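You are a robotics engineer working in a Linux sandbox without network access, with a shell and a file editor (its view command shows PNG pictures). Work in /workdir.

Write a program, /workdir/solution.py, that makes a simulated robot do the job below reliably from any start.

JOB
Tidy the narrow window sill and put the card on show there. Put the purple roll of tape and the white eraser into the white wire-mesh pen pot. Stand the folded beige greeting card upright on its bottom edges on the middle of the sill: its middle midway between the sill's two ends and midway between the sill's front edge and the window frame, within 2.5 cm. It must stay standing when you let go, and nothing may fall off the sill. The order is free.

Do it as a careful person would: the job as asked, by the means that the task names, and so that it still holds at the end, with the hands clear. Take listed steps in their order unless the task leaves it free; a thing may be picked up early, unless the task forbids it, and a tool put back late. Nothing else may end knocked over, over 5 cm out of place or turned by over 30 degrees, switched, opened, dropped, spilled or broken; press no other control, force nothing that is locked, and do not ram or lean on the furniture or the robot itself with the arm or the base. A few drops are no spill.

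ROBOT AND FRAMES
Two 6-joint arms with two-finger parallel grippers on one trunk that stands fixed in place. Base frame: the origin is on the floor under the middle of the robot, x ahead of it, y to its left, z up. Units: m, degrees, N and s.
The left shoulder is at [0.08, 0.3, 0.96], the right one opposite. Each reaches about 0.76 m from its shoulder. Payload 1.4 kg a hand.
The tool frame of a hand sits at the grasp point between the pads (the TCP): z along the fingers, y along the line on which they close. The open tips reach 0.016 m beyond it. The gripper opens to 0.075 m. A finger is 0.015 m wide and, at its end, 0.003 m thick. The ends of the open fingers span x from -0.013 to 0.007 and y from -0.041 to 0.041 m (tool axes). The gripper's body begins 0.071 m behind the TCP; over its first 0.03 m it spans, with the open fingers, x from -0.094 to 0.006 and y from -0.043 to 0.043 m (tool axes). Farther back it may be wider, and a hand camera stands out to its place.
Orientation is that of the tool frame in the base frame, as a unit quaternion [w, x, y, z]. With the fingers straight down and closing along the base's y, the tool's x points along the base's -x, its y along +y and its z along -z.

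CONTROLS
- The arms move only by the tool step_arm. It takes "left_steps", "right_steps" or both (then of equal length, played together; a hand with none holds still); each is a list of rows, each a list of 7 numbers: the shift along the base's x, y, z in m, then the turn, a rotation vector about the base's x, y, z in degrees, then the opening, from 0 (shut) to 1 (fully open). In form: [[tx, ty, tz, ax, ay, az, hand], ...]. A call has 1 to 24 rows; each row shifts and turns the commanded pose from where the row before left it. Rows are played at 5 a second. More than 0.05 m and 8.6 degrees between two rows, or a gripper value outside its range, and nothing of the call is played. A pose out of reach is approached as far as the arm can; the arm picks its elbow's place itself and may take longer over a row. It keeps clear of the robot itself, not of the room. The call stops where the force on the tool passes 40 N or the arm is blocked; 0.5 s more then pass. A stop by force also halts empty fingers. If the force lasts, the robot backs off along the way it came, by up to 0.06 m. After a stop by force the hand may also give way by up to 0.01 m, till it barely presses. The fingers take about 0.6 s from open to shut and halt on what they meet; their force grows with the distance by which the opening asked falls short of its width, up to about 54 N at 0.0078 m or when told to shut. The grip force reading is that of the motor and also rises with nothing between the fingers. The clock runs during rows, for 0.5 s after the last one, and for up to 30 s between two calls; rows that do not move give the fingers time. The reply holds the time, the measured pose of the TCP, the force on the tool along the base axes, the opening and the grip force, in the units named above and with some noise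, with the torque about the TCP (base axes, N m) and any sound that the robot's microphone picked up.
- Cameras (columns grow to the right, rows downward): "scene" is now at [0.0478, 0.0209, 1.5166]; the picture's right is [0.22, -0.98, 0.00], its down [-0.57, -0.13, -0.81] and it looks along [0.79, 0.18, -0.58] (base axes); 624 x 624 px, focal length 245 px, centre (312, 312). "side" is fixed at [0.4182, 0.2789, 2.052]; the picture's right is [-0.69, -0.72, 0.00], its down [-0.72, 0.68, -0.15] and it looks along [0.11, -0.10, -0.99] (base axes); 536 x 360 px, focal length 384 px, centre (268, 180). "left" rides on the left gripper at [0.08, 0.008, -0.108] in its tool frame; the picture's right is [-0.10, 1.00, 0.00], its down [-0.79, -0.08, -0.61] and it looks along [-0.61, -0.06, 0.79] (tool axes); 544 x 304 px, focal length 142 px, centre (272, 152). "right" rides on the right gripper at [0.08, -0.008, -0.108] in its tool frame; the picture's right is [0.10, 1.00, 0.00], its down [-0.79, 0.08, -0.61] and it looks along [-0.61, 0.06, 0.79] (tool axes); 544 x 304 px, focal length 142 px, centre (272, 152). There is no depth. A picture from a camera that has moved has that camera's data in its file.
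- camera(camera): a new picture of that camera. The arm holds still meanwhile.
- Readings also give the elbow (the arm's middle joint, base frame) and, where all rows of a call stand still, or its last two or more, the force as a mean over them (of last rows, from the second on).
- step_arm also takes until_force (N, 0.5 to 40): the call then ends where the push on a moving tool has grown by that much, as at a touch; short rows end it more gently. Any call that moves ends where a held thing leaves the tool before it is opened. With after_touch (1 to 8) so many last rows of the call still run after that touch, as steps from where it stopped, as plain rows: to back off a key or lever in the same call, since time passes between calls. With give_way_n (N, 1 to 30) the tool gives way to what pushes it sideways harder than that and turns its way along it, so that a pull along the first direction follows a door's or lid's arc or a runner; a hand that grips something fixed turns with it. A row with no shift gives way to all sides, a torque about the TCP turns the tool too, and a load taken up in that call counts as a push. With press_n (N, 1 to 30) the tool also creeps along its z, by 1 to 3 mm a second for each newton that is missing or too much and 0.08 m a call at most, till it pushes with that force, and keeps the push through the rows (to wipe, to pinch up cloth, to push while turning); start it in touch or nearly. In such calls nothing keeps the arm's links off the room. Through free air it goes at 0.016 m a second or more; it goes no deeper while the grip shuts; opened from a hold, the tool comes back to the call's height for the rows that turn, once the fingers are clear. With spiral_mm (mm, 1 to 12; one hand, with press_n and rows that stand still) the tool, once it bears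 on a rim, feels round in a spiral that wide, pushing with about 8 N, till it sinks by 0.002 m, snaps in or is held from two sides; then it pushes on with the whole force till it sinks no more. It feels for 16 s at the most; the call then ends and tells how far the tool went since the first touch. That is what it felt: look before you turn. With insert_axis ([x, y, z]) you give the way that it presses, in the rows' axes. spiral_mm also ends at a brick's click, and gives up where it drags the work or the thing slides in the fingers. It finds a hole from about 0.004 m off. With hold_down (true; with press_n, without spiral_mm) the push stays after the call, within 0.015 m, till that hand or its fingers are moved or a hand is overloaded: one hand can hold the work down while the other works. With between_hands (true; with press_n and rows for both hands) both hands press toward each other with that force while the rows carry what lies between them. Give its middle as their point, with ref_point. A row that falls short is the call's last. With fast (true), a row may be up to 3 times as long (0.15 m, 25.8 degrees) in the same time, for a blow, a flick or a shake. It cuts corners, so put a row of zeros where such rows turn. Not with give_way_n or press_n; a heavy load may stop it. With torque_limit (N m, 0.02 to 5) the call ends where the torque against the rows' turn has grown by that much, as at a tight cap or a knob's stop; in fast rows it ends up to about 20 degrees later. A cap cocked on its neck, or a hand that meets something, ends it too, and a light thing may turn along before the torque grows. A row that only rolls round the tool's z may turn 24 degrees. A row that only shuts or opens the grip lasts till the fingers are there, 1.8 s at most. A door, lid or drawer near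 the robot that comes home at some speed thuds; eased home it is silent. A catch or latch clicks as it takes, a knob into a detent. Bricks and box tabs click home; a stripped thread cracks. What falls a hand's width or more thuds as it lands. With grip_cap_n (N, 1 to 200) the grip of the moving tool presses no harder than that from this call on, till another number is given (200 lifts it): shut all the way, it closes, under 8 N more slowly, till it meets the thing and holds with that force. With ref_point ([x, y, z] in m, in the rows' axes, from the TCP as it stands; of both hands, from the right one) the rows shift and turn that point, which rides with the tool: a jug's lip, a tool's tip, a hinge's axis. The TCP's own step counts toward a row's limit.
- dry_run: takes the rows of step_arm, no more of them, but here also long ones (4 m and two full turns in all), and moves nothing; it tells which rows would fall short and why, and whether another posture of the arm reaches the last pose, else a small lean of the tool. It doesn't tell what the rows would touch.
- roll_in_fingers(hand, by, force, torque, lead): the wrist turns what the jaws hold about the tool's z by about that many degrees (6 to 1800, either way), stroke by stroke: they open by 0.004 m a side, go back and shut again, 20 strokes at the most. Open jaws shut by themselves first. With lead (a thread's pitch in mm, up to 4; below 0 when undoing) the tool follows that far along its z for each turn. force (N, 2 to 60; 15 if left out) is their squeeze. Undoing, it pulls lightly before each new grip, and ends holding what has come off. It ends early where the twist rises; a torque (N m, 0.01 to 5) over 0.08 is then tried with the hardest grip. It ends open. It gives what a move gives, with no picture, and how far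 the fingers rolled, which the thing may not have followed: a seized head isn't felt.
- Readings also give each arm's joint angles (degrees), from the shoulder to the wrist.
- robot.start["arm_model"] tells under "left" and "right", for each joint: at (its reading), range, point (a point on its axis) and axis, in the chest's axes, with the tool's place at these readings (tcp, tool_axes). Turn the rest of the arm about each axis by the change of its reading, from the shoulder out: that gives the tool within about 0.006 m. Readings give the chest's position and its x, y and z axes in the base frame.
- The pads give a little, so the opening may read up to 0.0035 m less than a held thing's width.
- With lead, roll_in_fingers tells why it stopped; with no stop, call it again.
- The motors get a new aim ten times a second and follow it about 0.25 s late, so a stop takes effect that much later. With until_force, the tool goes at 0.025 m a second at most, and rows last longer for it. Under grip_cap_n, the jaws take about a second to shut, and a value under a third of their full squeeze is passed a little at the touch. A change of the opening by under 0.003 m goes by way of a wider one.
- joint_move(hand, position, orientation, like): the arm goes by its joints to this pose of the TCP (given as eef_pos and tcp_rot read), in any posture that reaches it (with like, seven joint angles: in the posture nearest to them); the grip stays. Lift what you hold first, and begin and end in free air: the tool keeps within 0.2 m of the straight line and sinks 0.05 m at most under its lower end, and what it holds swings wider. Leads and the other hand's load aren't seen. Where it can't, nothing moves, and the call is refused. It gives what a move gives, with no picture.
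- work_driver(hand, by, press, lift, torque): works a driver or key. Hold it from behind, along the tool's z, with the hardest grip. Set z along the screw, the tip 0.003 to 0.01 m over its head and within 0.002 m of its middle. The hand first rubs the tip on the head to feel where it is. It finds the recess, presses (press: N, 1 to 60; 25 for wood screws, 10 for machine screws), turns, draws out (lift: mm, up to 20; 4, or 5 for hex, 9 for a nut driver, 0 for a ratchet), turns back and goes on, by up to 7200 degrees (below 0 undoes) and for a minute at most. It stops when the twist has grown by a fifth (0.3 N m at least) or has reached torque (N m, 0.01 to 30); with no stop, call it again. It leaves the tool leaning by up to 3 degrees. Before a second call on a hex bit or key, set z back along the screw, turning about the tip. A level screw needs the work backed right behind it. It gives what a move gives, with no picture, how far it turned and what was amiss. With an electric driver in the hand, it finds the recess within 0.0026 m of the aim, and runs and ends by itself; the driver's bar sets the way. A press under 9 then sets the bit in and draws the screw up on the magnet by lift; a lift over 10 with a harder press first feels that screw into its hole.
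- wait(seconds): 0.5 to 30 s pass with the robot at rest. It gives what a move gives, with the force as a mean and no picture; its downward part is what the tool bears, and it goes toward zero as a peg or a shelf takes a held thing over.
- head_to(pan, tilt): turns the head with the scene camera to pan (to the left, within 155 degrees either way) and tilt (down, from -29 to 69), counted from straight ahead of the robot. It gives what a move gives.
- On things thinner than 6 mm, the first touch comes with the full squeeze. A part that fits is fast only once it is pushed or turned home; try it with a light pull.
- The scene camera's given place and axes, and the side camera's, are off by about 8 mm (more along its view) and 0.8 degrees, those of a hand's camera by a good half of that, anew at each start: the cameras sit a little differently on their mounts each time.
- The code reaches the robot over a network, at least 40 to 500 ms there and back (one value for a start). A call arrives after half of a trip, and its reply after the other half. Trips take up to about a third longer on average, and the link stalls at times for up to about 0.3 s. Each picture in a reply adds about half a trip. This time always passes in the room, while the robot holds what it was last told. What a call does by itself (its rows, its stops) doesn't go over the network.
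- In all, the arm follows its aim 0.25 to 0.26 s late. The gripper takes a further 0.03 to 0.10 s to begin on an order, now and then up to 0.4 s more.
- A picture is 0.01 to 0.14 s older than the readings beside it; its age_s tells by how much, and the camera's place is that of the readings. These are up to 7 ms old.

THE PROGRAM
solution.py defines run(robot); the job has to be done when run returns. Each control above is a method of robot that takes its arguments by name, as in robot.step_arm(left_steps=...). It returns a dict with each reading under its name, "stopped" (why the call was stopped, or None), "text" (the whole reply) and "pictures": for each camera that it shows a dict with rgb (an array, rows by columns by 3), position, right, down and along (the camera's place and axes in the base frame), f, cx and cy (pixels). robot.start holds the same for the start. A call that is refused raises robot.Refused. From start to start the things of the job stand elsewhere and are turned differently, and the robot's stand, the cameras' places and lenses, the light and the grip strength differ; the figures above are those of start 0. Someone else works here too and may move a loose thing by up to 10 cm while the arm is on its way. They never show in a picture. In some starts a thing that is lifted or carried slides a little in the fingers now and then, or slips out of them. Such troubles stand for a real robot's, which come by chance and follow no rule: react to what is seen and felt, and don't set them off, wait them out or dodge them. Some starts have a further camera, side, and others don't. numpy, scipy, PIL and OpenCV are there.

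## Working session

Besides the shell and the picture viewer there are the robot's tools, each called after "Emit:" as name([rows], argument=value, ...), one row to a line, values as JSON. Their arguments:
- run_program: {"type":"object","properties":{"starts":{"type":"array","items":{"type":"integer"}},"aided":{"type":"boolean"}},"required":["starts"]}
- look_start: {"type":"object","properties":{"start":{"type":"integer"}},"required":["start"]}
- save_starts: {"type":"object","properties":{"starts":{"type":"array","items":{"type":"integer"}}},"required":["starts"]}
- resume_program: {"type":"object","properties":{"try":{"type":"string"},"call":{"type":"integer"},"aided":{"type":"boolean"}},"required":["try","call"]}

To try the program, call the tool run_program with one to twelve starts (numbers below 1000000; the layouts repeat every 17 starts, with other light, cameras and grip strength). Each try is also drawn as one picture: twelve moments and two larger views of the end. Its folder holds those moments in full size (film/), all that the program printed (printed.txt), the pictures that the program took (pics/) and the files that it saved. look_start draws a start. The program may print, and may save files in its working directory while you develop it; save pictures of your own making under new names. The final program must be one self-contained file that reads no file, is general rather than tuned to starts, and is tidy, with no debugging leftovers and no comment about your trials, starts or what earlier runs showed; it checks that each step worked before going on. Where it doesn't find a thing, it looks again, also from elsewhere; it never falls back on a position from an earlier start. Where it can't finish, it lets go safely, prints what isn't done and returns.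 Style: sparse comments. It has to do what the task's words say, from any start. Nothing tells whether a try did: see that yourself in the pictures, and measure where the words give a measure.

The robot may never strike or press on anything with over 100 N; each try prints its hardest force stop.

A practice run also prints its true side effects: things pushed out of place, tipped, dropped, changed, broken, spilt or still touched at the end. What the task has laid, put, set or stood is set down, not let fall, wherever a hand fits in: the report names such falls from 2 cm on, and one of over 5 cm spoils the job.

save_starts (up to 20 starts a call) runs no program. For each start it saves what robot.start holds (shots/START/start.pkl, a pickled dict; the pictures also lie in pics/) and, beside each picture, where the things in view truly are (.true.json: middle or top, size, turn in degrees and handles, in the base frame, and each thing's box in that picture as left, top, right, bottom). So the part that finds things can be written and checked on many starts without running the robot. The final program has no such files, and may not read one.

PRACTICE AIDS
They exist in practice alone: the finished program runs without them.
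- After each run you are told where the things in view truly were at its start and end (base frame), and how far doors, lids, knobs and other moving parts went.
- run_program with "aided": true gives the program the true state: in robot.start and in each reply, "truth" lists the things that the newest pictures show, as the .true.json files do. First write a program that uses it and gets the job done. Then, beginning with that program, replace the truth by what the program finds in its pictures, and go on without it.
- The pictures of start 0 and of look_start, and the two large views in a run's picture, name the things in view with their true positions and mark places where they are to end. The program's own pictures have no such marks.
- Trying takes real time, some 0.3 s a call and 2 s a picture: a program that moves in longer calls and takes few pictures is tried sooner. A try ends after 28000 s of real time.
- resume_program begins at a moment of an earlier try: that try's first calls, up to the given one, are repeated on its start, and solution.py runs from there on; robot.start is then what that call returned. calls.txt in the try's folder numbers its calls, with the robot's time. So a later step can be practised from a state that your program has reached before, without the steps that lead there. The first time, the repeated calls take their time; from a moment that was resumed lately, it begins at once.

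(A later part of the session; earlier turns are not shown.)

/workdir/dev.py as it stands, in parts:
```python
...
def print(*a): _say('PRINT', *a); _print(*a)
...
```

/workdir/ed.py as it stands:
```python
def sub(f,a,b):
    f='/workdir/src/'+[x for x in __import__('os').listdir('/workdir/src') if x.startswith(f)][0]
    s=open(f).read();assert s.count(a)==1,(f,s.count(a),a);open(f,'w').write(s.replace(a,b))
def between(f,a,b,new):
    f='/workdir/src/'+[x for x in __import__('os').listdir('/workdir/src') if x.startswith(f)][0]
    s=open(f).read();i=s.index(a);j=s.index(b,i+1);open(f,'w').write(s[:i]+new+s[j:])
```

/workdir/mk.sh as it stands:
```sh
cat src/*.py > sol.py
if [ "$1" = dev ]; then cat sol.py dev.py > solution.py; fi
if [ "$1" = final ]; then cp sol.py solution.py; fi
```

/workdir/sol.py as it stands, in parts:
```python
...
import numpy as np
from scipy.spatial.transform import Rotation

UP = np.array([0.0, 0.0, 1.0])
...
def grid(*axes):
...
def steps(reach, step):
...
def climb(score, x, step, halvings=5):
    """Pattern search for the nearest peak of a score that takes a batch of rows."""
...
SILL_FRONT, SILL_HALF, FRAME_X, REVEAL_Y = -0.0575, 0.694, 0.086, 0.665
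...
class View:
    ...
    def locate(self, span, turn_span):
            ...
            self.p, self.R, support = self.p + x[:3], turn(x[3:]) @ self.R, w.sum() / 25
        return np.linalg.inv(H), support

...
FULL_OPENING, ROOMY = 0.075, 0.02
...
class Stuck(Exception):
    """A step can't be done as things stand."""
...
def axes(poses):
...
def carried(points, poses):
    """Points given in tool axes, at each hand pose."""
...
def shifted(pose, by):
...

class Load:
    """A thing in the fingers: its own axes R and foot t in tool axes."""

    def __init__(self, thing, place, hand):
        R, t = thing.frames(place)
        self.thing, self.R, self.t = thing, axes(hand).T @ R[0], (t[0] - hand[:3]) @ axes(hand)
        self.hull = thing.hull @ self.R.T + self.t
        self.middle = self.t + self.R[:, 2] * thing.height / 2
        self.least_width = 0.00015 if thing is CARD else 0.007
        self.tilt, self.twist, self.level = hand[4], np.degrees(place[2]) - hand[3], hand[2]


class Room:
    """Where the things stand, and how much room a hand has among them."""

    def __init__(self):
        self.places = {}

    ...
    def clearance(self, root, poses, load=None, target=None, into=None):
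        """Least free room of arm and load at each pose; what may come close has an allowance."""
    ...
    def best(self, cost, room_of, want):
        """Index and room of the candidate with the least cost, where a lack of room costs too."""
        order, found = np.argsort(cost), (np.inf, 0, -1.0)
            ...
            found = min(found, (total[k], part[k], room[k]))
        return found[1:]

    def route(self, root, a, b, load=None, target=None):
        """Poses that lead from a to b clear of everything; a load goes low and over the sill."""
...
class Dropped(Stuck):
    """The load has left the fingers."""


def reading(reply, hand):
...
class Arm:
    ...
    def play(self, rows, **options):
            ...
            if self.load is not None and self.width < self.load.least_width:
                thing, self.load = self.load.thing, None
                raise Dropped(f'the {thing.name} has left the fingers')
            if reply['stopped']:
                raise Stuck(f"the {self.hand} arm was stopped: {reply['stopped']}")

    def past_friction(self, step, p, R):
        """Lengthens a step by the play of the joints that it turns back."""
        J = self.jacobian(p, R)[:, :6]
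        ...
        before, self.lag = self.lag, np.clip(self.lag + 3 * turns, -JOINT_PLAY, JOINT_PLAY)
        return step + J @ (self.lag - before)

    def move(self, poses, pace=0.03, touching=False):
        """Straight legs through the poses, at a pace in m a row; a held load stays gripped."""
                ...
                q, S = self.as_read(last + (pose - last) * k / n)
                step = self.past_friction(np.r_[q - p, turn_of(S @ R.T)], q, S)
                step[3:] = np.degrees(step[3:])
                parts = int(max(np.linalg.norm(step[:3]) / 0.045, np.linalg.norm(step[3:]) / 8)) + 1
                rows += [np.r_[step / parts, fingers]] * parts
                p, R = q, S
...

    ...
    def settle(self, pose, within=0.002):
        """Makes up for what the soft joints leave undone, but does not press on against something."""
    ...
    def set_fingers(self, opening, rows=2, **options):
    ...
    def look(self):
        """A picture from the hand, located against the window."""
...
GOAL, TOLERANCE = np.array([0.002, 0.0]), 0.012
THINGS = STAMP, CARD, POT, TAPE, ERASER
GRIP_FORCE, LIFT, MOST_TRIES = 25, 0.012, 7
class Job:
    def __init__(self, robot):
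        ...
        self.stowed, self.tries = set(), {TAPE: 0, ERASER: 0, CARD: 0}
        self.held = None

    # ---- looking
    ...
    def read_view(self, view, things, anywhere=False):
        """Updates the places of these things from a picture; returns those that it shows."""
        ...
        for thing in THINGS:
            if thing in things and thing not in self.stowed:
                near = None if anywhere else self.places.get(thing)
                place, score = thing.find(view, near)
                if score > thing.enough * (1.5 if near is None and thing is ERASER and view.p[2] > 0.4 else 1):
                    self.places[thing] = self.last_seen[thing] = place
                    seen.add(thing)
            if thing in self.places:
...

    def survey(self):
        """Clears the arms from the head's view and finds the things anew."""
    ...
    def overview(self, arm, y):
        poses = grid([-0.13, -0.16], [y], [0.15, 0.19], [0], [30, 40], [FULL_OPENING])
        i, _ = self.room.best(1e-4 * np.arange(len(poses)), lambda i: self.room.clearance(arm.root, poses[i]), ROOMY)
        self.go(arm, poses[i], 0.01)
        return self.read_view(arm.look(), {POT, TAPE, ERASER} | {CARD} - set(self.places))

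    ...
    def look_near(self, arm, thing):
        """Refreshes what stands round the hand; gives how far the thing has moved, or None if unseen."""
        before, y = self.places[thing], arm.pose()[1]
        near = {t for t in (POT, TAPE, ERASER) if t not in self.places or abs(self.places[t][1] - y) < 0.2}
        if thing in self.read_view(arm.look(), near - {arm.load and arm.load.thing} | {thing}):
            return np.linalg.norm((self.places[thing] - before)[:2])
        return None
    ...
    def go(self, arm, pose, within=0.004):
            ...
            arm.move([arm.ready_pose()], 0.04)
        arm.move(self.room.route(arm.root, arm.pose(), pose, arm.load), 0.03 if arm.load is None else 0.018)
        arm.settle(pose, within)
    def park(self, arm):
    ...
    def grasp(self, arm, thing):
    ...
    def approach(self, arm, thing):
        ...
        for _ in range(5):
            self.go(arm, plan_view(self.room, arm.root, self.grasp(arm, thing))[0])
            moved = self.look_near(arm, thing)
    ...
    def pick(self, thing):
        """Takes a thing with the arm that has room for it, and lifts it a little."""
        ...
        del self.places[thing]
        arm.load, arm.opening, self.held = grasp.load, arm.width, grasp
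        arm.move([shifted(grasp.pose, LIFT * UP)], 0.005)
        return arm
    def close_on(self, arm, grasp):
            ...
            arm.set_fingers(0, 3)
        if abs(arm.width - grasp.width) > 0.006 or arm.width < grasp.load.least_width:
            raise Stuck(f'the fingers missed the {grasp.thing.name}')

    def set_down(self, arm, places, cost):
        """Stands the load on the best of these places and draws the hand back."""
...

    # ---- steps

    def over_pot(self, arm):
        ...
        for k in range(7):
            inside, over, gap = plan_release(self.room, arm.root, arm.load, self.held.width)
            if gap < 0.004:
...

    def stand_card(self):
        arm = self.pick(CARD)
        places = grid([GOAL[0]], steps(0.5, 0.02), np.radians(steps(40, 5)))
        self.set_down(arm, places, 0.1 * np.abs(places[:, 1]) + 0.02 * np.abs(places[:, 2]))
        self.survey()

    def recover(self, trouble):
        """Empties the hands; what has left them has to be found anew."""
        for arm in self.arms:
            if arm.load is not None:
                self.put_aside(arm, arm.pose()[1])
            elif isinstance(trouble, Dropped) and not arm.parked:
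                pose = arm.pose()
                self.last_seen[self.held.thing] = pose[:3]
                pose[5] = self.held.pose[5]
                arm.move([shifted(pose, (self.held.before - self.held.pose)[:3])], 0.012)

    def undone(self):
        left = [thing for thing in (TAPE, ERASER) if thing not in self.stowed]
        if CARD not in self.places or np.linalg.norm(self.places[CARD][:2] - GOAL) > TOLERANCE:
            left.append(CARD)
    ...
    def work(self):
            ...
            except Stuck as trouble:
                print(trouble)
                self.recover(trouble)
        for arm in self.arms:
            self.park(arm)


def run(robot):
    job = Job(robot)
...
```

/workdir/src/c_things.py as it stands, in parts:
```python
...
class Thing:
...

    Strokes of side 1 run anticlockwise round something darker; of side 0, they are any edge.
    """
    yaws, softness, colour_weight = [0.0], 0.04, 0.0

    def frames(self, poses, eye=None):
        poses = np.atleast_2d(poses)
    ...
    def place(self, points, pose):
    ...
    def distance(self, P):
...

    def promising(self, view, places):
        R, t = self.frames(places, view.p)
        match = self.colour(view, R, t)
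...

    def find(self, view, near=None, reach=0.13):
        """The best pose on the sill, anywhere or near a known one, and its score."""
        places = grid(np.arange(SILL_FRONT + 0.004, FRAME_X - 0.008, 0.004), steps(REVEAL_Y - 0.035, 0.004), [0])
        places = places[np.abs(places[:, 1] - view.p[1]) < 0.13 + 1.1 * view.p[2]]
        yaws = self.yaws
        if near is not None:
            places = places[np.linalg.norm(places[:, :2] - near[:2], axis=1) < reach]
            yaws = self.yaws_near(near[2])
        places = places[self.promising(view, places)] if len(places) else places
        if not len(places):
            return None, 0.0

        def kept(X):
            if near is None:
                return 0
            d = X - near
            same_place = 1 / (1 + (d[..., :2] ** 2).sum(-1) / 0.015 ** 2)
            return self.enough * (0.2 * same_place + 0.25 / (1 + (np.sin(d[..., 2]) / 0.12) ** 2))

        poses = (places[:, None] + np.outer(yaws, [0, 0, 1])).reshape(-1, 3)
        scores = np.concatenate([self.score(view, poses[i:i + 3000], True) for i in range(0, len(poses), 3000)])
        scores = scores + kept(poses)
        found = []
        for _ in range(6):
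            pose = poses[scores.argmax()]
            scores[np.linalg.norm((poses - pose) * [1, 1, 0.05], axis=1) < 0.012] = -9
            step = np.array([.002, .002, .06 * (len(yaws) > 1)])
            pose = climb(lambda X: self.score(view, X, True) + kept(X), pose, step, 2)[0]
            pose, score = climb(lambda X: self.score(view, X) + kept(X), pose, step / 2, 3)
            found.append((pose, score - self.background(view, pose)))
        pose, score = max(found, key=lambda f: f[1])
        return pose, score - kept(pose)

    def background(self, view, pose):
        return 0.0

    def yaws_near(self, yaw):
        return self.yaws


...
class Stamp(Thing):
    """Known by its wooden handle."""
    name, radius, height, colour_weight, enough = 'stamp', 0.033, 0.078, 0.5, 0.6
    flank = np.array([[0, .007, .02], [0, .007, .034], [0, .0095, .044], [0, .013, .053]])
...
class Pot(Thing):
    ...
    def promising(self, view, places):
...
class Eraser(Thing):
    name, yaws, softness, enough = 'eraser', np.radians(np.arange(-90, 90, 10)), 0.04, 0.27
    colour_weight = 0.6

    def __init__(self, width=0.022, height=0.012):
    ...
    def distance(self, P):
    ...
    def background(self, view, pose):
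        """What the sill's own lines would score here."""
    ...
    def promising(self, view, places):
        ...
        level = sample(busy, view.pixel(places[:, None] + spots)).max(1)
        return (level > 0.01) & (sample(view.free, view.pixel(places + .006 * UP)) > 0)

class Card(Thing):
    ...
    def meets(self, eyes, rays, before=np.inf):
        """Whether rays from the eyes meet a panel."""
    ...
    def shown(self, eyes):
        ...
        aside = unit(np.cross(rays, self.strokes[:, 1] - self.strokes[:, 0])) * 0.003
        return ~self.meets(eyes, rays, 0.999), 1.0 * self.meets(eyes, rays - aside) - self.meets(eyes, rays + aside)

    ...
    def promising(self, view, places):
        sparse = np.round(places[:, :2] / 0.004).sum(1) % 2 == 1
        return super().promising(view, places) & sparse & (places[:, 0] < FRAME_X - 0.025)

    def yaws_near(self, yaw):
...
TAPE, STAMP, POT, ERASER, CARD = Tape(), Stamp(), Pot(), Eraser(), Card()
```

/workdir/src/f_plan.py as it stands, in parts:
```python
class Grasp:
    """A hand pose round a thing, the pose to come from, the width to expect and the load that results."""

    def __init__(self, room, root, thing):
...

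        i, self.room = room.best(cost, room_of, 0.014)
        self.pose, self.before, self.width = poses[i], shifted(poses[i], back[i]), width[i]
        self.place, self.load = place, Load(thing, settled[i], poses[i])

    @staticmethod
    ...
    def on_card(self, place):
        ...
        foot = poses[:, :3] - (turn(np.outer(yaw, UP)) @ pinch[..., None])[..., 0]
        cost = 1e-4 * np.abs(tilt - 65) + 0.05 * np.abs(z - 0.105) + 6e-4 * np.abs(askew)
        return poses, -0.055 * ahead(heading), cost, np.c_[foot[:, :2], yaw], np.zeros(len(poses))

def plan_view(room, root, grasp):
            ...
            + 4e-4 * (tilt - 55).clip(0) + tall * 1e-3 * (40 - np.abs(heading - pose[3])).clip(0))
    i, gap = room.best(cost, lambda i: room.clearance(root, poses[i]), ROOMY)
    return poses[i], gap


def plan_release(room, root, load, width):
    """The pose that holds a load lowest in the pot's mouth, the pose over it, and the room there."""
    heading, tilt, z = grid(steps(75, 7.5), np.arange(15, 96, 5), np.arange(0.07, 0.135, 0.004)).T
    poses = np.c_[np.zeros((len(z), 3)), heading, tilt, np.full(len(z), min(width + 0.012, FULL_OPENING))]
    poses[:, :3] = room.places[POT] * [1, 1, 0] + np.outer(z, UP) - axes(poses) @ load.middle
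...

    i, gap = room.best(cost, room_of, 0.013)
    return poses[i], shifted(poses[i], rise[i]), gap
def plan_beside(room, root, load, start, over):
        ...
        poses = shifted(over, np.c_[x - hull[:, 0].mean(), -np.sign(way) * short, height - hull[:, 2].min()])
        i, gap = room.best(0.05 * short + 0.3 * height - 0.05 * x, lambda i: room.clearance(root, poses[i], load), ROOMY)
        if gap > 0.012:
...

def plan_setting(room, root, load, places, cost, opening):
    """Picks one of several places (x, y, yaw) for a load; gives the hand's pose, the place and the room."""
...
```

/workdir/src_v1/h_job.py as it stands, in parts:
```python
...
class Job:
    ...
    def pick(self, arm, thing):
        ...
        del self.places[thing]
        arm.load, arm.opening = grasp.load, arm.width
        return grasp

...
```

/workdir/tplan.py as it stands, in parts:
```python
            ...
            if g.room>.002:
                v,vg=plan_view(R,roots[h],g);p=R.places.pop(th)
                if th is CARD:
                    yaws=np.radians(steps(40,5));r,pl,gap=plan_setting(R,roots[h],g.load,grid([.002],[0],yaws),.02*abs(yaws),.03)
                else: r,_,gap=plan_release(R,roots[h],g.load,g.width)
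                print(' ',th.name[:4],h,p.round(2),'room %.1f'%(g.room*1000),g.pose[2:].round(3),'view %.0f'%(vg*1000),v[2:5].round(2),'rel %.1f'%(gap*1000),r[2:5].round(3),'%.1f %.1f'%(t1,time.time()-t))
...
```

View /workdir/v/a.png

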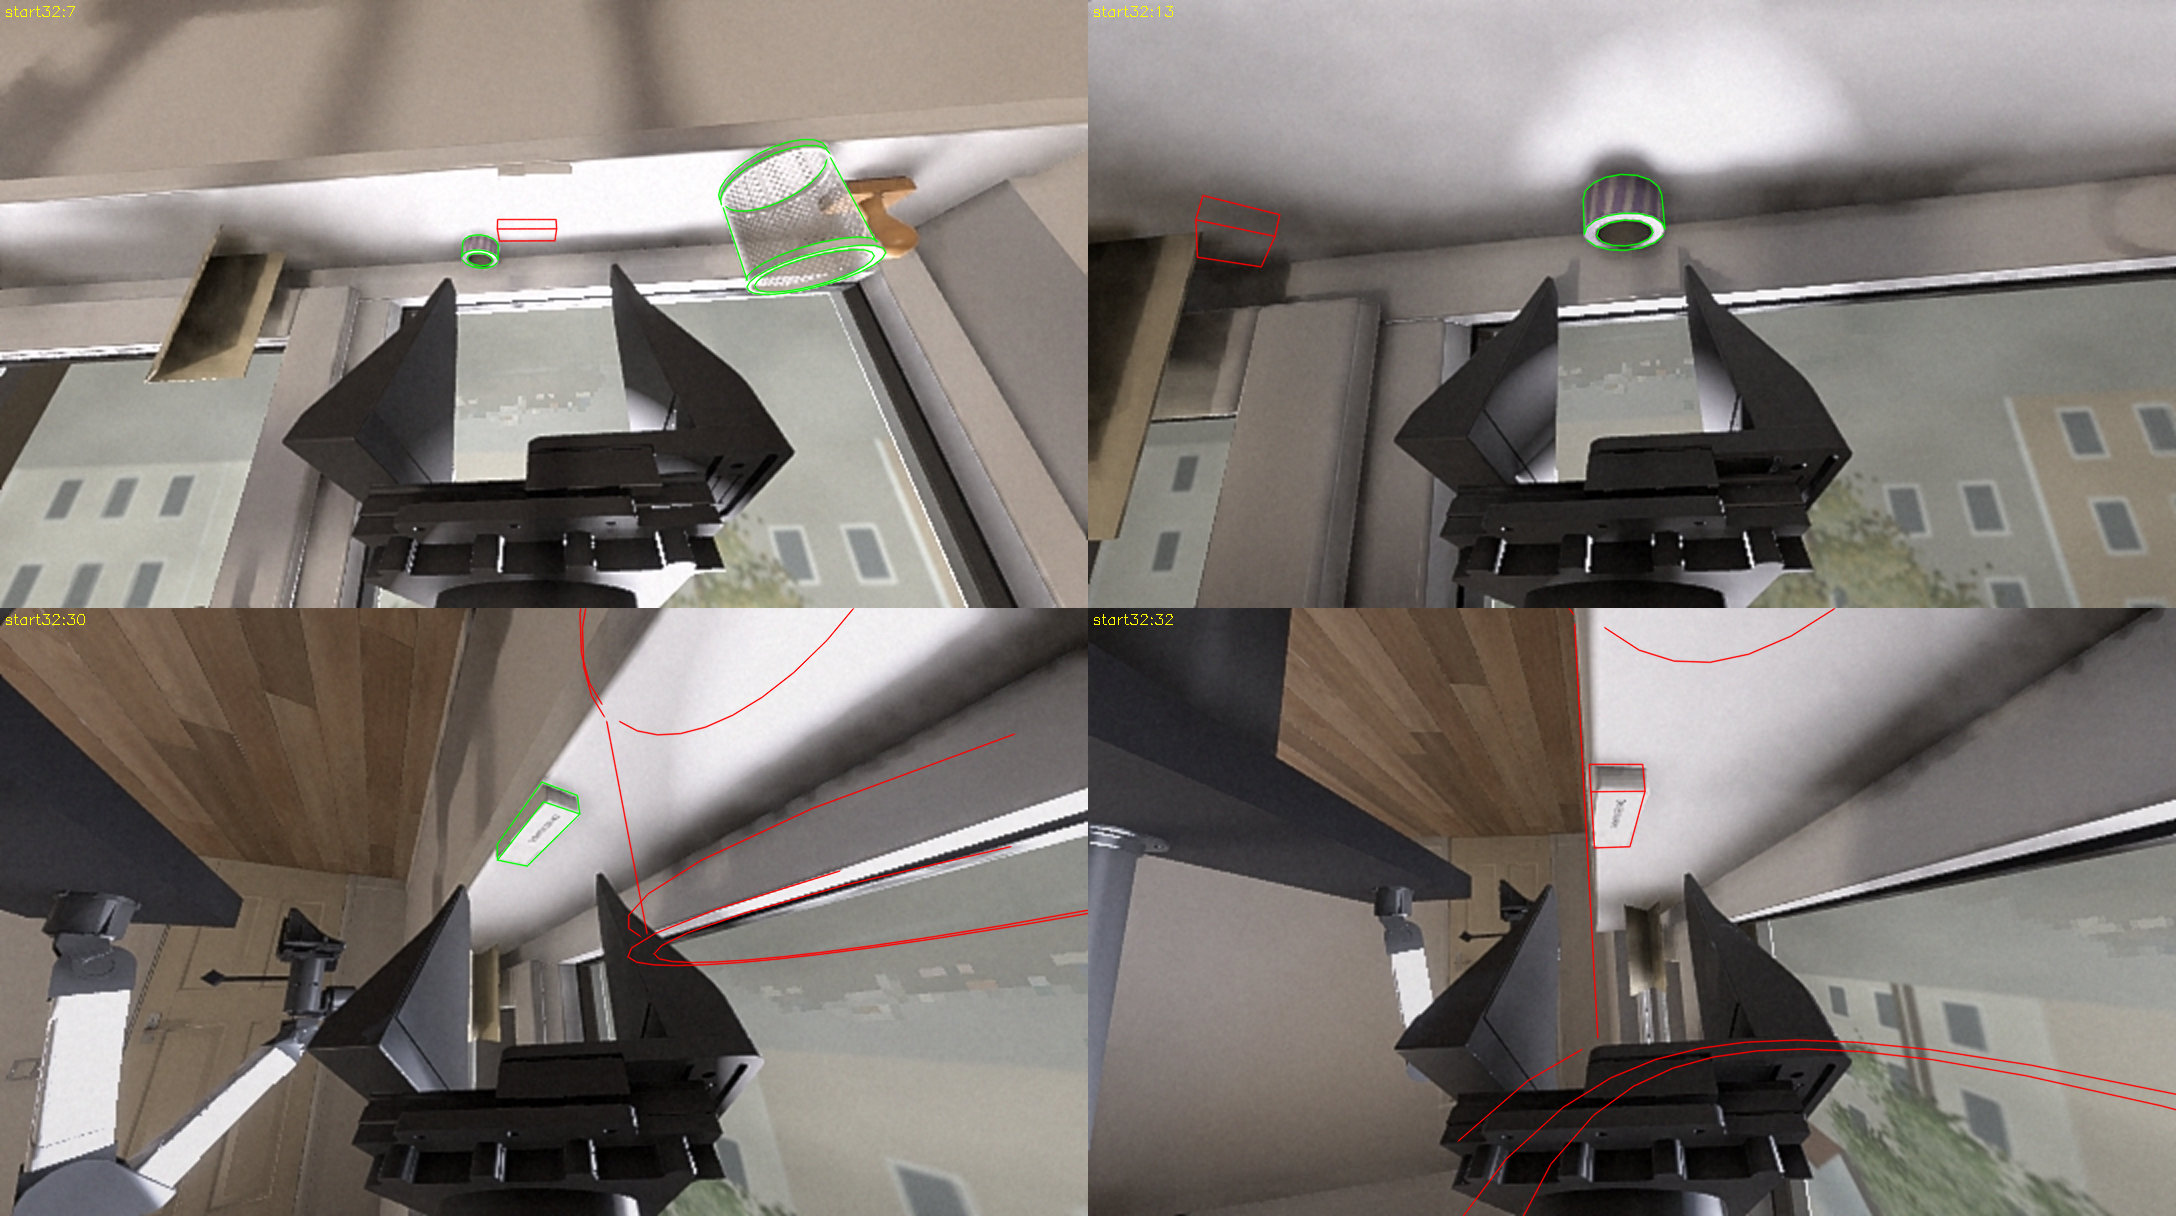

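```bash
cd /workdir && cat > e.py <<'E'
from ed import *
sub('a',"from scipy.spatial","from scipy.ndimage import uniform_filter1d\nfrom scipy.spatial")
between('c',"    def find(self","    def yaws_near(",'''    def find(self, view, near=None, reach=0.13):
        """The best pose on the sill, anywhere or near a known one, and its score."""
        xs, ys = np.arange(SILL_FRONT + 0.004, FRAME_X - 0.008, 0.004), steps(REVEAL_Y - 0.035, 0.004)
        places, yaws = grid(xs, ys, [0]), self.yaws if near is None else self.yaws_near(near[2])
        tried = (np.abs(places[:, 1] - view.p[1]) < 0.13 + 1.1 * view.p[2]) & (self.distance(view.p - places) > 0.025)
        if near is not None:
            tried &= np.linalg.norm(places[:, :2] - near[:2], axis=1) < reach
        if tried.any():
            tried[tried] = self.promising(view, places[tried])
        if not tried.any():
            return None, 0.0

        def kept(X):
            if near is None:
                return 0
            d = X - near
            same_place = 1 / (1 + (d[..., :2] ** 2).sum(-1) / 0.015 ** 2)
            return self.enough * (0.2 * same_place + 0.25 / (1 + (np.sin(d[..., 2]) / 0.12) ** 2))

        poses = (places[tried, None] + np.outer(yaws, [0, 0, 1])).reshape(-1, 3)
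        scores = np.concatenate([self.score(view, poses[i:i + 3000], True) for i in range(0, len(poses), 3000)])
        if self.like_the_sill:
            table = np.zeros((len(places), len(yaws)))
            table[tried] = scores.clip(0).reshape(-1, len(yaws))
            scores -= uniform_filter1d(table, 45, axis=0)[tried].ravel()
        scores, found = scores + kept(poses), []
        for _ in range(6):
            pose = poses[scores.argmax()]
            scores[np.linalg.norm((poses - pose) * [1, 1, 0.05], axis=1) < 0.012] = -9
            step = np.array([.002, .002, .06 * (len(yaws) > 1)])
            pose = climb(lambda X: self.score(view, X, True) + kept(X), pose, step, 2)[0]
            pose, score = climb(lambda X: self.score(view, X) + kept(X), pose, step / 2, 3)
            if self.like_the_sill:
                score -= np.median(self.score(view, pose + grid([0], [-.09, -.06, .06, .09], [0]))).clip(0)
            found.append((pose, score))
        pose, score = max(found, key=lambda f: f[1])
        return pose, score - kept(pose) + 0.2 * self.enough * (near is not None and np.abs(pose - near)[:2].max() < 0.008)

''')
sub('c','''    Strokes of side 1 run anticlockwise round something darker; of side 0, they are any edge.
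    """
    yaws, softness, colour_weight = [0.0], 0.04, 0.0
''','''    Strokes of side 1 run anticlockwise round something darker; of side 0, they are any edge.
    Where the sill's own lines look like the thing, it counts only by what it scores beyond them.
    """
    yaws, softness, colour_weight, like_the_sill = [0.0], 0.04, 0.0, False
''')
between('c',"    def background(self, view, pose):\n        \"\"\"What","    def promising(self, view, places):\n        busy","")
sub('c',"    colour_weight = 0.6\n","    colour_weight, like_the_sill = 0.6, True\n")
sub('c',"""        return (level > 0.01) & (sample""","""        corner = (places[:, 0] < -0.03) & (np.abs(places[:, 1]) > 0.59)
        return (level > 0.01) & ~corner & (sample""")
sub('c',"'stamp', 0.033, 0.078, 0.5, 0.6","'stamp', 0.033, 0.078, 0.5, 0.65")
sub('c',"""        return ~self.meets(eyes, rays, 0.999)""","""        return ~self.meets(eyes, rays, 0.999)""")
sub('c',"""        return super().promising(view, places) & sparse""","""        return super().promising(view, places) & sparse""")
sub('h',"THINGS = STAMP, CARD, POT","THINGS = CARD, STAMP, POT")
sub('h',"{POT, TAPE, ERASER} | {CARD} - set(self.places))","set(THINGS))")
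sub('h',"for t in (POT, TAPE, ERASER) if t not in self.places or abs(self.places[t][1] - y) < 0.2}","for t in (STAMP, POT, TAPE, ERASER) if t not in self.places or abs(self.places[t][1] - y) < 0.2}")

# joint speed
sub('g','''        """Lengthens a step by the play of the joints that it turns back."""''','''        """Lengthens a step by the play of the joints that it turns back; also gives the joints' turns."""''')
sub('g',"return step + J @ (self.lag - before)","return step + J @ (self.lag - before), turns")
sub('g',"step = self.past_friction(","step, turns = self.past_friction(")
sub('g',"""                parts = int(max(np.linalg.norm(step[:3]) / 0.045, np.linalg.norm(step[3:]) / 8)) + 1
""","""                swing = min(np.abs(turns[:3]).max() / max(3.2 * pace, 0.04), 4)
                parts = int(max(np.linalg.norm(step[:3]) / 0.045, np.linalg.norm(step[3:]) / 8, swing)) + 1
""")
E
python e.py && sh mk.sh; (python t8.py '008*' es > o1.txt 2>&1 &  python t8.py '00[67]_start1*' e > o2.txt 2>&1; wait); cat o1.txt o2.txt| sed 's/np.float64//g'
```

```text
eraser 88 true pct [0.24 0.43 0.58 0.65] false pct [0.15 0.18 0.22 0.26] err [[1.0, 2.0, 4.0], [1.0, 3.0, 4.0], [0.0, 3.0, 7.0]]
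  T 0.24 008_32:4 s [ 2. -0. -2.] 564
  T 0.28 008_32:32 l [-0.  4.  1.] 76
  T 0.30 008_28:4 s [2. 3. 4.] 568
  T 0.31 008_32:7 l [-0.  1.  1.] 195
  T 0.43 008_32:23 l [0. 0. 1.] 168
  F 0.26 008_26:49 l [ 76. -98.] 309
  F 0.25 008_20:7 l [  41. -121.] 421
  F 0.24 008_25:4 s [   9. -148.] 559
  F 0.24 008_21:4 s [ -36. -622.] 753
  F 0.24 008_31:13 l [34. 16.] 224
  C [((0.55), '008_31:4', 's'), ((0.48), '008_32:67', 's'), ((0.46), '008_31:103', 's'), ((0.46), '008_31:149', 's'), ((0.45), '008_31:127', 's'), ((0.4), '008_31:7', 'l')]
stamp 75 true pct [0.98 1.02 1.13 1.17] false pct [0.19 0.24 0.33 0.43] err [[1.0, 5.0, 6.0], [1.0, 3.0, 4.0], [0.0, 0.0, 0.0]]
  T 0.98 008_29:48 l [1. 3. 0.] 179
  T 1.00 008_29:42 l [-1.  0.  0.] 173
  T 1.01 008_29:29 l [0. 2. 0.] 178
  T 1.02 008_29:40 l [-1.  0.  0.] 172
  T 1.02 008_20:71 s [-2. -0.  0.] 561
  F 0.43 008_31:55 l [-54. 117.] 56
  F 0.42 008_33:4 s [   9. -698.] 820
  F 0.41 008_33:65 s [  11. -699.] 822
  F 0.38 008_31:80 r [  53. -426.] 307
  F 0.34 008_33:48 l [  35. -131.] 210
  C [((0.74), '008_33:4', 's'), ((0.68), '008_25:4', 's'), ((0.68), '008_27:43', 'l'), ((0.67), '008_28:4', 's'), ((0.63), '008_33:65', 's'), ((0.62), '008_25:73', 's')]
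eraser 63 true pct [0.29 0.36 0.53 0.6 ] false pct [0.14 0.18 0.23 0.29] err [[1.0, 2.0, 5.0], [1.0, 3.8999999999999986, 4.0], [1.0, 3.0, 9.0]]
  T 0.29 006_15:4 s [2. 1. 1.] 570
  T 0.29 006_11:4 s [2. 1. 3.] 559
  T 0.34 007_18:12 l [-0. -0. -2.] 49
  T 0.36 006_15:7 l [-1.  0.  0.] 200
  T 0.38 006_15:27 l [ 0. -1.  3.] 203
  F 0.29 006_14:53 r [  78. -616.] 484
  F 0.27 007_10:32 l [-50. 262.] 69
  F 0.25 006_15:33 l [-50. 316.] 53
  F 0.25 007_16:74 l [ 75. 132.] 186
  F 0.23 007_16:11 l [25.  3.] 197
  C [((0.45), '006_15:4', 's'), ((0.43), '006_14:7', 'l'), ((0.42), '007_17:63', 's'), ((0.38), '007_16:65', 's'), ((0.38), '007_16:7', 'l'), ((0.38), '007_16:109', 's')]
```

```bash
cd /workdir && cat > sl.py <<'E'
# slides: held thing's tilt and place against the read tool pose
from util import *
from sol import *
import re
for f in sorted(glob.glob(f'runs/{sys.argv[1]}*/log.pkl'),key=lambda f:int(re.findall(r'start(\d+)',f)[0])):
    L=pickle.load(open(f,'rb'))['log'];out=[]
    for h in('left','right'):
        hold=None
        for n,(name,kw,r) in enumerate(L):
            if name!='step_arm' or h+'_steps' not in kw: continue
            p,R=reading(r,h);T={t['name']:t for t in r.get('truth',[])};w=r[h+'_grip_width']
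            if kw[h+'_steps'][-1][6]>0:
                if hold and hold['d']: 
                    d=np.array(hold['d']);i=np.linalg.norm(d[:,1:4],axis=1).argmax();j=np.abs(d[:,4]).argmax();k=np.abs(d[:,5]).argmax()
                    if np.linalg.norm(d[i,1:4])>9 or abs(d[j,4])>5 or abs(d[k,5])>1: out.append(f"{hold['n'][:6]} {d[i,:4].round().astype(int)} tilt {d[j,[0,4]].round().astype(int)} w {d[k,[0,5]].round(1)}")
                hold=None;continue
            if hold is None:
                c=[(np.linalg.norm(np.array(t['centre'])-p),k) for k,t in T.items() if 'centre' in t and k not in('pen pot',)]
                if not c: continue
                k=min(c)[1];hold=dict(n=k,t=(np.array(T[k]['centre'])-p)@R,R=R,w=w,d=[])
            elif hold['n'] in T:
                t=T[hold['n']];tilt=np.degrees(np.arccos(np.clip((R@hold['R'].T)[2,2],-1,1)))
                hold['d'].append(np.r_[n,(np.array(t['centre'])-p-R@hold['t'])*1000,t['tilt']-tilt,(w-hold['w'])*1000])
    if out: print(f[5:-8],' | '.join(out))
E
python sl.py '00[678]'
```

```text
006_start5 washi  [21 -1 11  0] tilt [24 -1] w [18.  0.] | eraser [41  4  6 23] tilt [49 -2] w [40.  -0.4]
006_start8 greeti [92 -4 -8  6] tilt [93 -2] w [91.  0.]
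006_start9 washi  [ 26  -5  -5 -20] tilt [26 -3] w [25.  0.]
007_start10 washi  [20 -2 11  4] tilt [21 -2] w [18.  0.] | eraser [37 -1  6 16] tilt [41 -2] w [36.  0.]
007_start12 eraser [36 -7 -2 -7] tilt [36 -3] w [32.  0.]
006_start14 washi  [ 20   0 -11   4] tilt [20 -1] w [15.  0.] | eraser [45  6 -2  4] tilt [45  7] w [38.  0.] | greeti [65  2  9 -4] tilt [63 -1] w [62.  0.]
007_start22 washi  [20 -2  9 -1] tilt [24 -1] w [24.  -0.2] | eraser [40  2  7 15] tilt [39 -3] w [38.  0.]
008_start25 greeti [64 -4 -7  7] tilt [64 -2] w [60.  0.]
008_start27 washi  [22 -3 11 -2] tilt [20 -2] w [16.  0.]
008_start29 washi  [23 -4 -9 -1] tilt [25 -2] w [19.  0.]
008_start31 washi  [ 25   0 -10   6] tilt [25  1] w [23.  0.] | eraser [61  8  4  3] tilt [61 -5] w [61.  -0.2] | greeti [114 -12   2 -20] tilt [114  -3] w [112.   0.] | greeti [91 -1 15 -4] tilt [96 -1] w [86.  0.]
```

```bash
cd /workdir && cat > e.py <<'E'
from ed import *
between('e',"class Load:","class Room:",'''class Load:
    """A thing in the fingers: its own axes R, its foot t and the hand's way back from it, in tool axes."""

    def __init__(self, thing, place, hand, back, width):
        R, t = thing.frames(place)
        self.thing, self.R, self.t = thing, axes(hand).T @ R[0], (t[0] - hand[:3]) @ axes(hand)
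        self.hull, self.back = thing.hull @ self.R.T + self.t, back @ axes(hand)
        self.middle = self.t + self.R[:, 2] * thing.height / 2
        self.width, self.opening, self.least_width = width, hand[5], 0.00012 if thing is CARD else 0.007
        self.tilt, self.twist, self.level = hand[4], np.degrees(place[2]) - hand[3], hand[2]

    def left_from(self, poses):
        """Where the open hand draws back to from these poses."""
        return shifted(poses, axes(poses) @ self.back)


''')
sub('e','''        """Index and room of the candidate with the least cost, where a lack of room costs too."""''','''        """Least cost among the candidates, where a lack of room costs too, with its index and room."""''')
sub('e',"        return found[1:]\n\n    def route","        return found\n\n    def route")
sub('f','''"""A hand pose round a thing, the pose to come from, the width to expect and the load that results."""''','''"""A hand pose round a thing, the pose to come from, and the load that results."""''')
sub('f',"""        i, self.room = room.best(cost, room_of, 0.014)
        self.pose, self.before, self.width = poses[i], shifted(poses[i], back[i]), width[i]
        self.place, self.load = place, Load(thing, settled[i], poses[i])
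""","""        _, i, self.room = room.best(cost, room_of, 0.014)
        self.place, self.pose, self.before = place, poses[i], shifted(poses[i], back[i])
        self.load = Load(thing, settled[i], poses[i], back[i], width[i])
""")
sub('f',"+ 6e-4 * np.abs(askew)\n","+ 6e-4 * np.abs(askew) + 0.004 * panel\n")
sub('f',"    i, gap = room.best(cost, lambda i: room.clearance(root, poses[i]), ROOMY)\n    return poses[i], gap","    return poses[room.best(cost, lambda i: room.clearance(root, poses[i]), ROOMY)[1]]")
sub('f',"def plan_release(room, root, load, width):","def plan_release(room, root, load):")
sub('f',"min(width + 0.012, FULL_OPENING)","min(load.width + 0.012, FULL_OPENING)")
sub('f',"    i, gap = room.best(cost, room_of, 0.013)","    _, i, gap = room.best(cost, room_of, 0.013)")
sub('f',"        i, gap = room.best(0.05 * short + 0.3 * height - 0.05 * x, lambda","        cost = 0.05 * short + 0.3 * height - 0.05 * x\n        _, i, gap = room.best(cost, lambda")
s=open('src/f_plan.py').read();i=s.index("def plan_setting")
open('src/f_plan.py','w').write(s[:i]+'''class Setting:
    """The best of several places (x, y, yaw) for a load, with the hand's pose there."""

    def __init__(self, room, root, load, places, cost):
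        heading = (np.degrees(places[:, 2]) - load.twist + 180) % 360 - 180
        poses = np.c_[places, heading, np.tile([load.tilt, load.opening], (len(places), 1))]
        poses[:, :3] = places * [1, 1, 0] - axes(poses) @ load.t

        def room_of(i):
            overhang = carried(load.hull, poses[i])[..., 0].min(1) - SILL_FRONT
            return np.minimum.reduce([room.clearance(root, shifted(poses[i], 0.008 * UP), load), overhang,
                                      room.clearance(root, poses[i]) + 0.002, room.clearance(root, load.left_from(poses[i]))])

        self.cost, i, self.room = room.best(cost, room_of, 0.014)
        self.pose, self.place = poses[i], places[i]


''')
sub('g','''    """The load has left the fingers."""
''','''    def __init__(self, load):
        super().__init__(f'the {load.thing.name} has left the fingers')
        self.load = load
''')
sub('g',"""                thing, self.load = self.load.thing, None
                raise Dropped(f'the {thing.name} has left the fingers')
""","""                load, self.load = self.load, None
                raise Dropped(load)
""")
sub('h',"        self.held = None\n","")
sub('h',"            if thing in things and thing not in self.stowed:\n","            if thing in things:\n")
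sub('h',"""                if score > thing.enough * (1.5 if near is None and thing is ERASER and view.p[2] > 0.4 else 1):
                    self.places[thing] = self.last_seen[thing] = place
""","""                if score > thing.enough * (1.4 if thing in self.stowed or (thing is ERASER and view.p[2] > 0.4) else 1):
                    self.places[thing] = self.last_seen[thing] = place
                    self.stowed.discard(thing)
""")
sub('h',"        i, _ = self.room.best(1e-4","        _, i, _ = self.room.best(1e-4")
sub('h',"return self.read_view(arm.look(), set(THINGS))","return self.read_view(arm.look(), set(THINGS) - self.stowed)")
between('h',"        before, y = self.places[thing]","            return np.linalg",'''        before, y = self.places[thing], arm.pose()[1]
        near = {t for t in THINGS if abs(self.places.get(t, [0, y])[1] - y) < 0.2} - self.stowed
        if thing in self.read_view(arm.look(), near - {arm.load and arm.load.thing} | {thing}):
''')
sub('h',"self.grasp(arm, thing))[0])","self.grasp(arm, thing)))")
sub('h',"        arm.load, arm.opening, self.held = grasp.load, arm.width, grasp\n","        arm.load, arm.opening = grasp.load, arm.width\n")
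sub('h',"abs(arm.width - grasp.width)","abs(arm.width - grasp.load.width)")
between('h',"    def set_down(","    # ---- steps",'''    def set_down(self, arm, setting):
        """Stands the load on the sill and draws the hand back."""
        load, pose = arm.load, setting.pose
        if setting.room < 0.002:
            raise Stuck(f'no room to set the {load.thing.name} down')
        self.go(arm, shifted(pose, LIFT * UP), 0.003)
        arm.look()
        arm.settle(shifted(pose, LIFT * UP))
        arm.move([shifted(pose, -0.002 * UP)], 0.004, touching=True)
        self.places[load.thing] = self.last_seen[load.thing] = setting.place
        self.let_go(arm, load, pose)

    def let_go(self, arm, load, pose):
        arm.load = None
        arm.set_fingers(0.5 * (load.width + load.opening))
        arm.set_fingers(load.opening)
        arm.move([shifted(load.left_from(np.r_[pose[:5], load.opening]), 0.003 * UP)], 0.012)

    def put_aside(self, arm, y):
        """Sets the load down on a free spot near y."""
        yaw = 0 if arm.load.thing is CARD else np.radians(arm.load.twist)
        places = grid([0.002, 0.02], y + steps(0.7, 0.02), yaw + np.radians(steps(90, 15)))
        cost = 0.04 * np.abs(places[:, 1] - y) + 0.02 * np.abs(places[:, 2] - yaw) + 0.1 * places[:, 0]
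        self.set_down(arm, Setting(self.room, arm.root, arm.load, places, cost))

''')
sub('h',"arm.load, self.held.width)","arm.load)")
between('h',"    def stand_card(","    def undone(",'''    def stand_card(self):
        """Stands the card on the goal, or on the way there if the other arm will place it better."""
        arm = self.pick(CARD)
        places = grid(*GOAL[:, None], np.radians(steps(45, 5)))
        settings = {a: Setting(self.room, a.root, arm.load, places, 0.03 * places[:, 2] ** 2) for a in self.arms}
        if settings[arm].room > 0.002 and settings[arm].cost < min(s.cost for s in settings.values()) + 0.005:
            self.set_down(arm, settings[arm])
        else:
            self.put_aside(arm, GOAL[1])

    def recover(self, trouble):
        """Empties the hands; what has left them has to be found anew."""
        for arm in self.arms:
            if arm.load is not None:
                self.put_aside(arm, arm.pose()[1])
            elif isinstance(trouble, Dropped) and not arm.parked:
                self.last_seen[trouble.load.thing] = arm.pose()[:3]
                self.let_go(arm, trouble.load, arm.pose())

''')
sub('h',"""                print(trouble)
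                self.recover(trouble)
        for arm in self.arms:
            self.park(arm)
""","""                print(trouble)
                self.recover(trouble)
                self.survey()
            else:
                if self.tries[CARD]:
                    self.survey()
""")
E
python e.py && sh mk.sh dev && sed -i 's/v,vg=plan_view(R,roots\[h\],g)/v=plan_view(R,roots[h],g);vg=0/; s/r,pl,gap=plan_setting(R,roots\[h\],g.load,grid(\[.002\],\[0\],yaws),.02\*abs(yaws),.03)/S=Setting(R,roots[h],g.load,grid([.002],[0],yaws),.03*yaws**2);r,gap=S.pose,S.room/; s/g.load,g.width/g.load/' tplan.py && python tplan.py | grep "card" | cut -c1-150
```

```text
  card L [ 0.03 -0.15  0.  ] room 16.7 [  0.105 -57.821  70.      0.044] view 0 [  0.1  -14.46  55.  ] rel 20.0 [  0.105 -57.821  70.   ] 0.0 0.0
  card L [-0.03 -0.2   0.  ] room 22.7 [  0.105 -57.821  65.      0.044] view 0 [  0.1  -14.46  55.  ] rel 20.0 [  0.105 -57.821  65.   ] 0.0 0.0
  card L [ 0.01 -0.29  0.  ] room 21.0 [  0.105 -57.821  80.      0.032] view 0 [  0.12 -14.46  65.  ] rel 20.0 [  0.105 -57.821  80.   ] 0.0 0.0
  card L [ 0.02 -0.22  0.  ] room 22.7 [  0.105 -57.821  70.      0.044] view 0 [  0.1  -14.46  55.  ] rel 20.0 [  0.105 -57.821  70.   ] 0.0 0.0
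  card L [ 0.02 -0.26  0.  ] room 22.7 [  0.105 -57.821  75.      0.044] view 0 [  0.1  -28.91  55.  ] rel 20.0 [  0.105 -57.821  75.   ] 0.0 0.0
  card L [-0.02 -0.08  0.  ] room 22.7 [  0.105 -57.821  65.      0.044] view 0 [  0.1  -14.46  55.  ] rel 20.0 [  0.105 -57.821  65.   ] 0.0 0.0
  card L [ 0.02 -0.16  0.  ] room 18.0 [  0.105 -57.821  65.      0.044] view 0 [  0.1  -14.46  55.  ] rel 20.0 [  0.105 -57.821  65.   ] 0.0 0.0
  card L [-0.01 -0.26  0.  ] room 22.7 [  0.105 -57.821  65.      0.044] view 0 [  0.1  -14.46  55.  ] rel 20.0 [  0.105 -57.821  65.   ] 0.0 0.0
  card L [-0.01 -0.23  0.  ] room 13.6 [  0.105 -57.821  65.      0.044] view 0 [  0.1  -14.46  55.  ] rel 20.0 [  0.105 -57.821  65.   ] 0.0 0.0
  card L [-0.02 -0.18  0.  ] room 22.7 [  0.105 -57.821  65.      0.044] view 0 [  0.1  -14.46  55.  ] rel 20.0 [  0.105 -57.821  65.   ] 0.0 0.0
  card L [-0.03 -0.21  0.  ] room 22.7 [  0.105 -57.821  65.      0.044] view 0 [  0.1  -14.46  55.  ] rel 20.0 [  0.105 -57.821  65.   ] 0.0 0.0
  card L [-0.03 -0.12  0.  ] room 22.7 [  0.105 -57.821  65.      0.044] view 0 [  0.1  -14.46  55.  ] rel 20.0 [  0.105 -57.821  65.   ] 0.0 0.0
  card L [ 0.02 -0.14  0.  ] room 22.7 [  0.105 -57.821  65.      0.044] view 0 [  0.1  -14.46  55.  ] rel 20.0 [  0.105 -57.821  65.   ] 0.0 0.0
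  card L [ 0.01 -0.27  0.  ] room 22.7 [  0.105 -57.821  75.      0.044] view 0 [  0.12 -14.46  60.  ] rel 20.0 [  0.105 -57.821  75.   ] 0.0 0.0
   card L none -126.3 0.0
  card R [-0.03 -0.47  0.  ] room 22.7 [  0.105 -57.821  65.      0.044] view 0 [  0.1  -14.46  55.  ] rel 11.8 [  0.105 -17.821  65.   ] 0.0 0.0
  card L [ 0.02 -0.14  0.  ] room 22.7 [  0.105 -57.821  65.      0.044] view 0 [  0.1  -14.46  55.  ] rel 20.0 [  0.105 -57.821  65.   ] 0.0 0.0
  card L [ 0.   -0.18  0.  ] room 22.7 [  0.105 -57.821  65.      0.044] view 0 [  0.1  -14.46  55.  ] rel 20.0 [  0.105 -57.821  65.   ] 0.0 0.0
```

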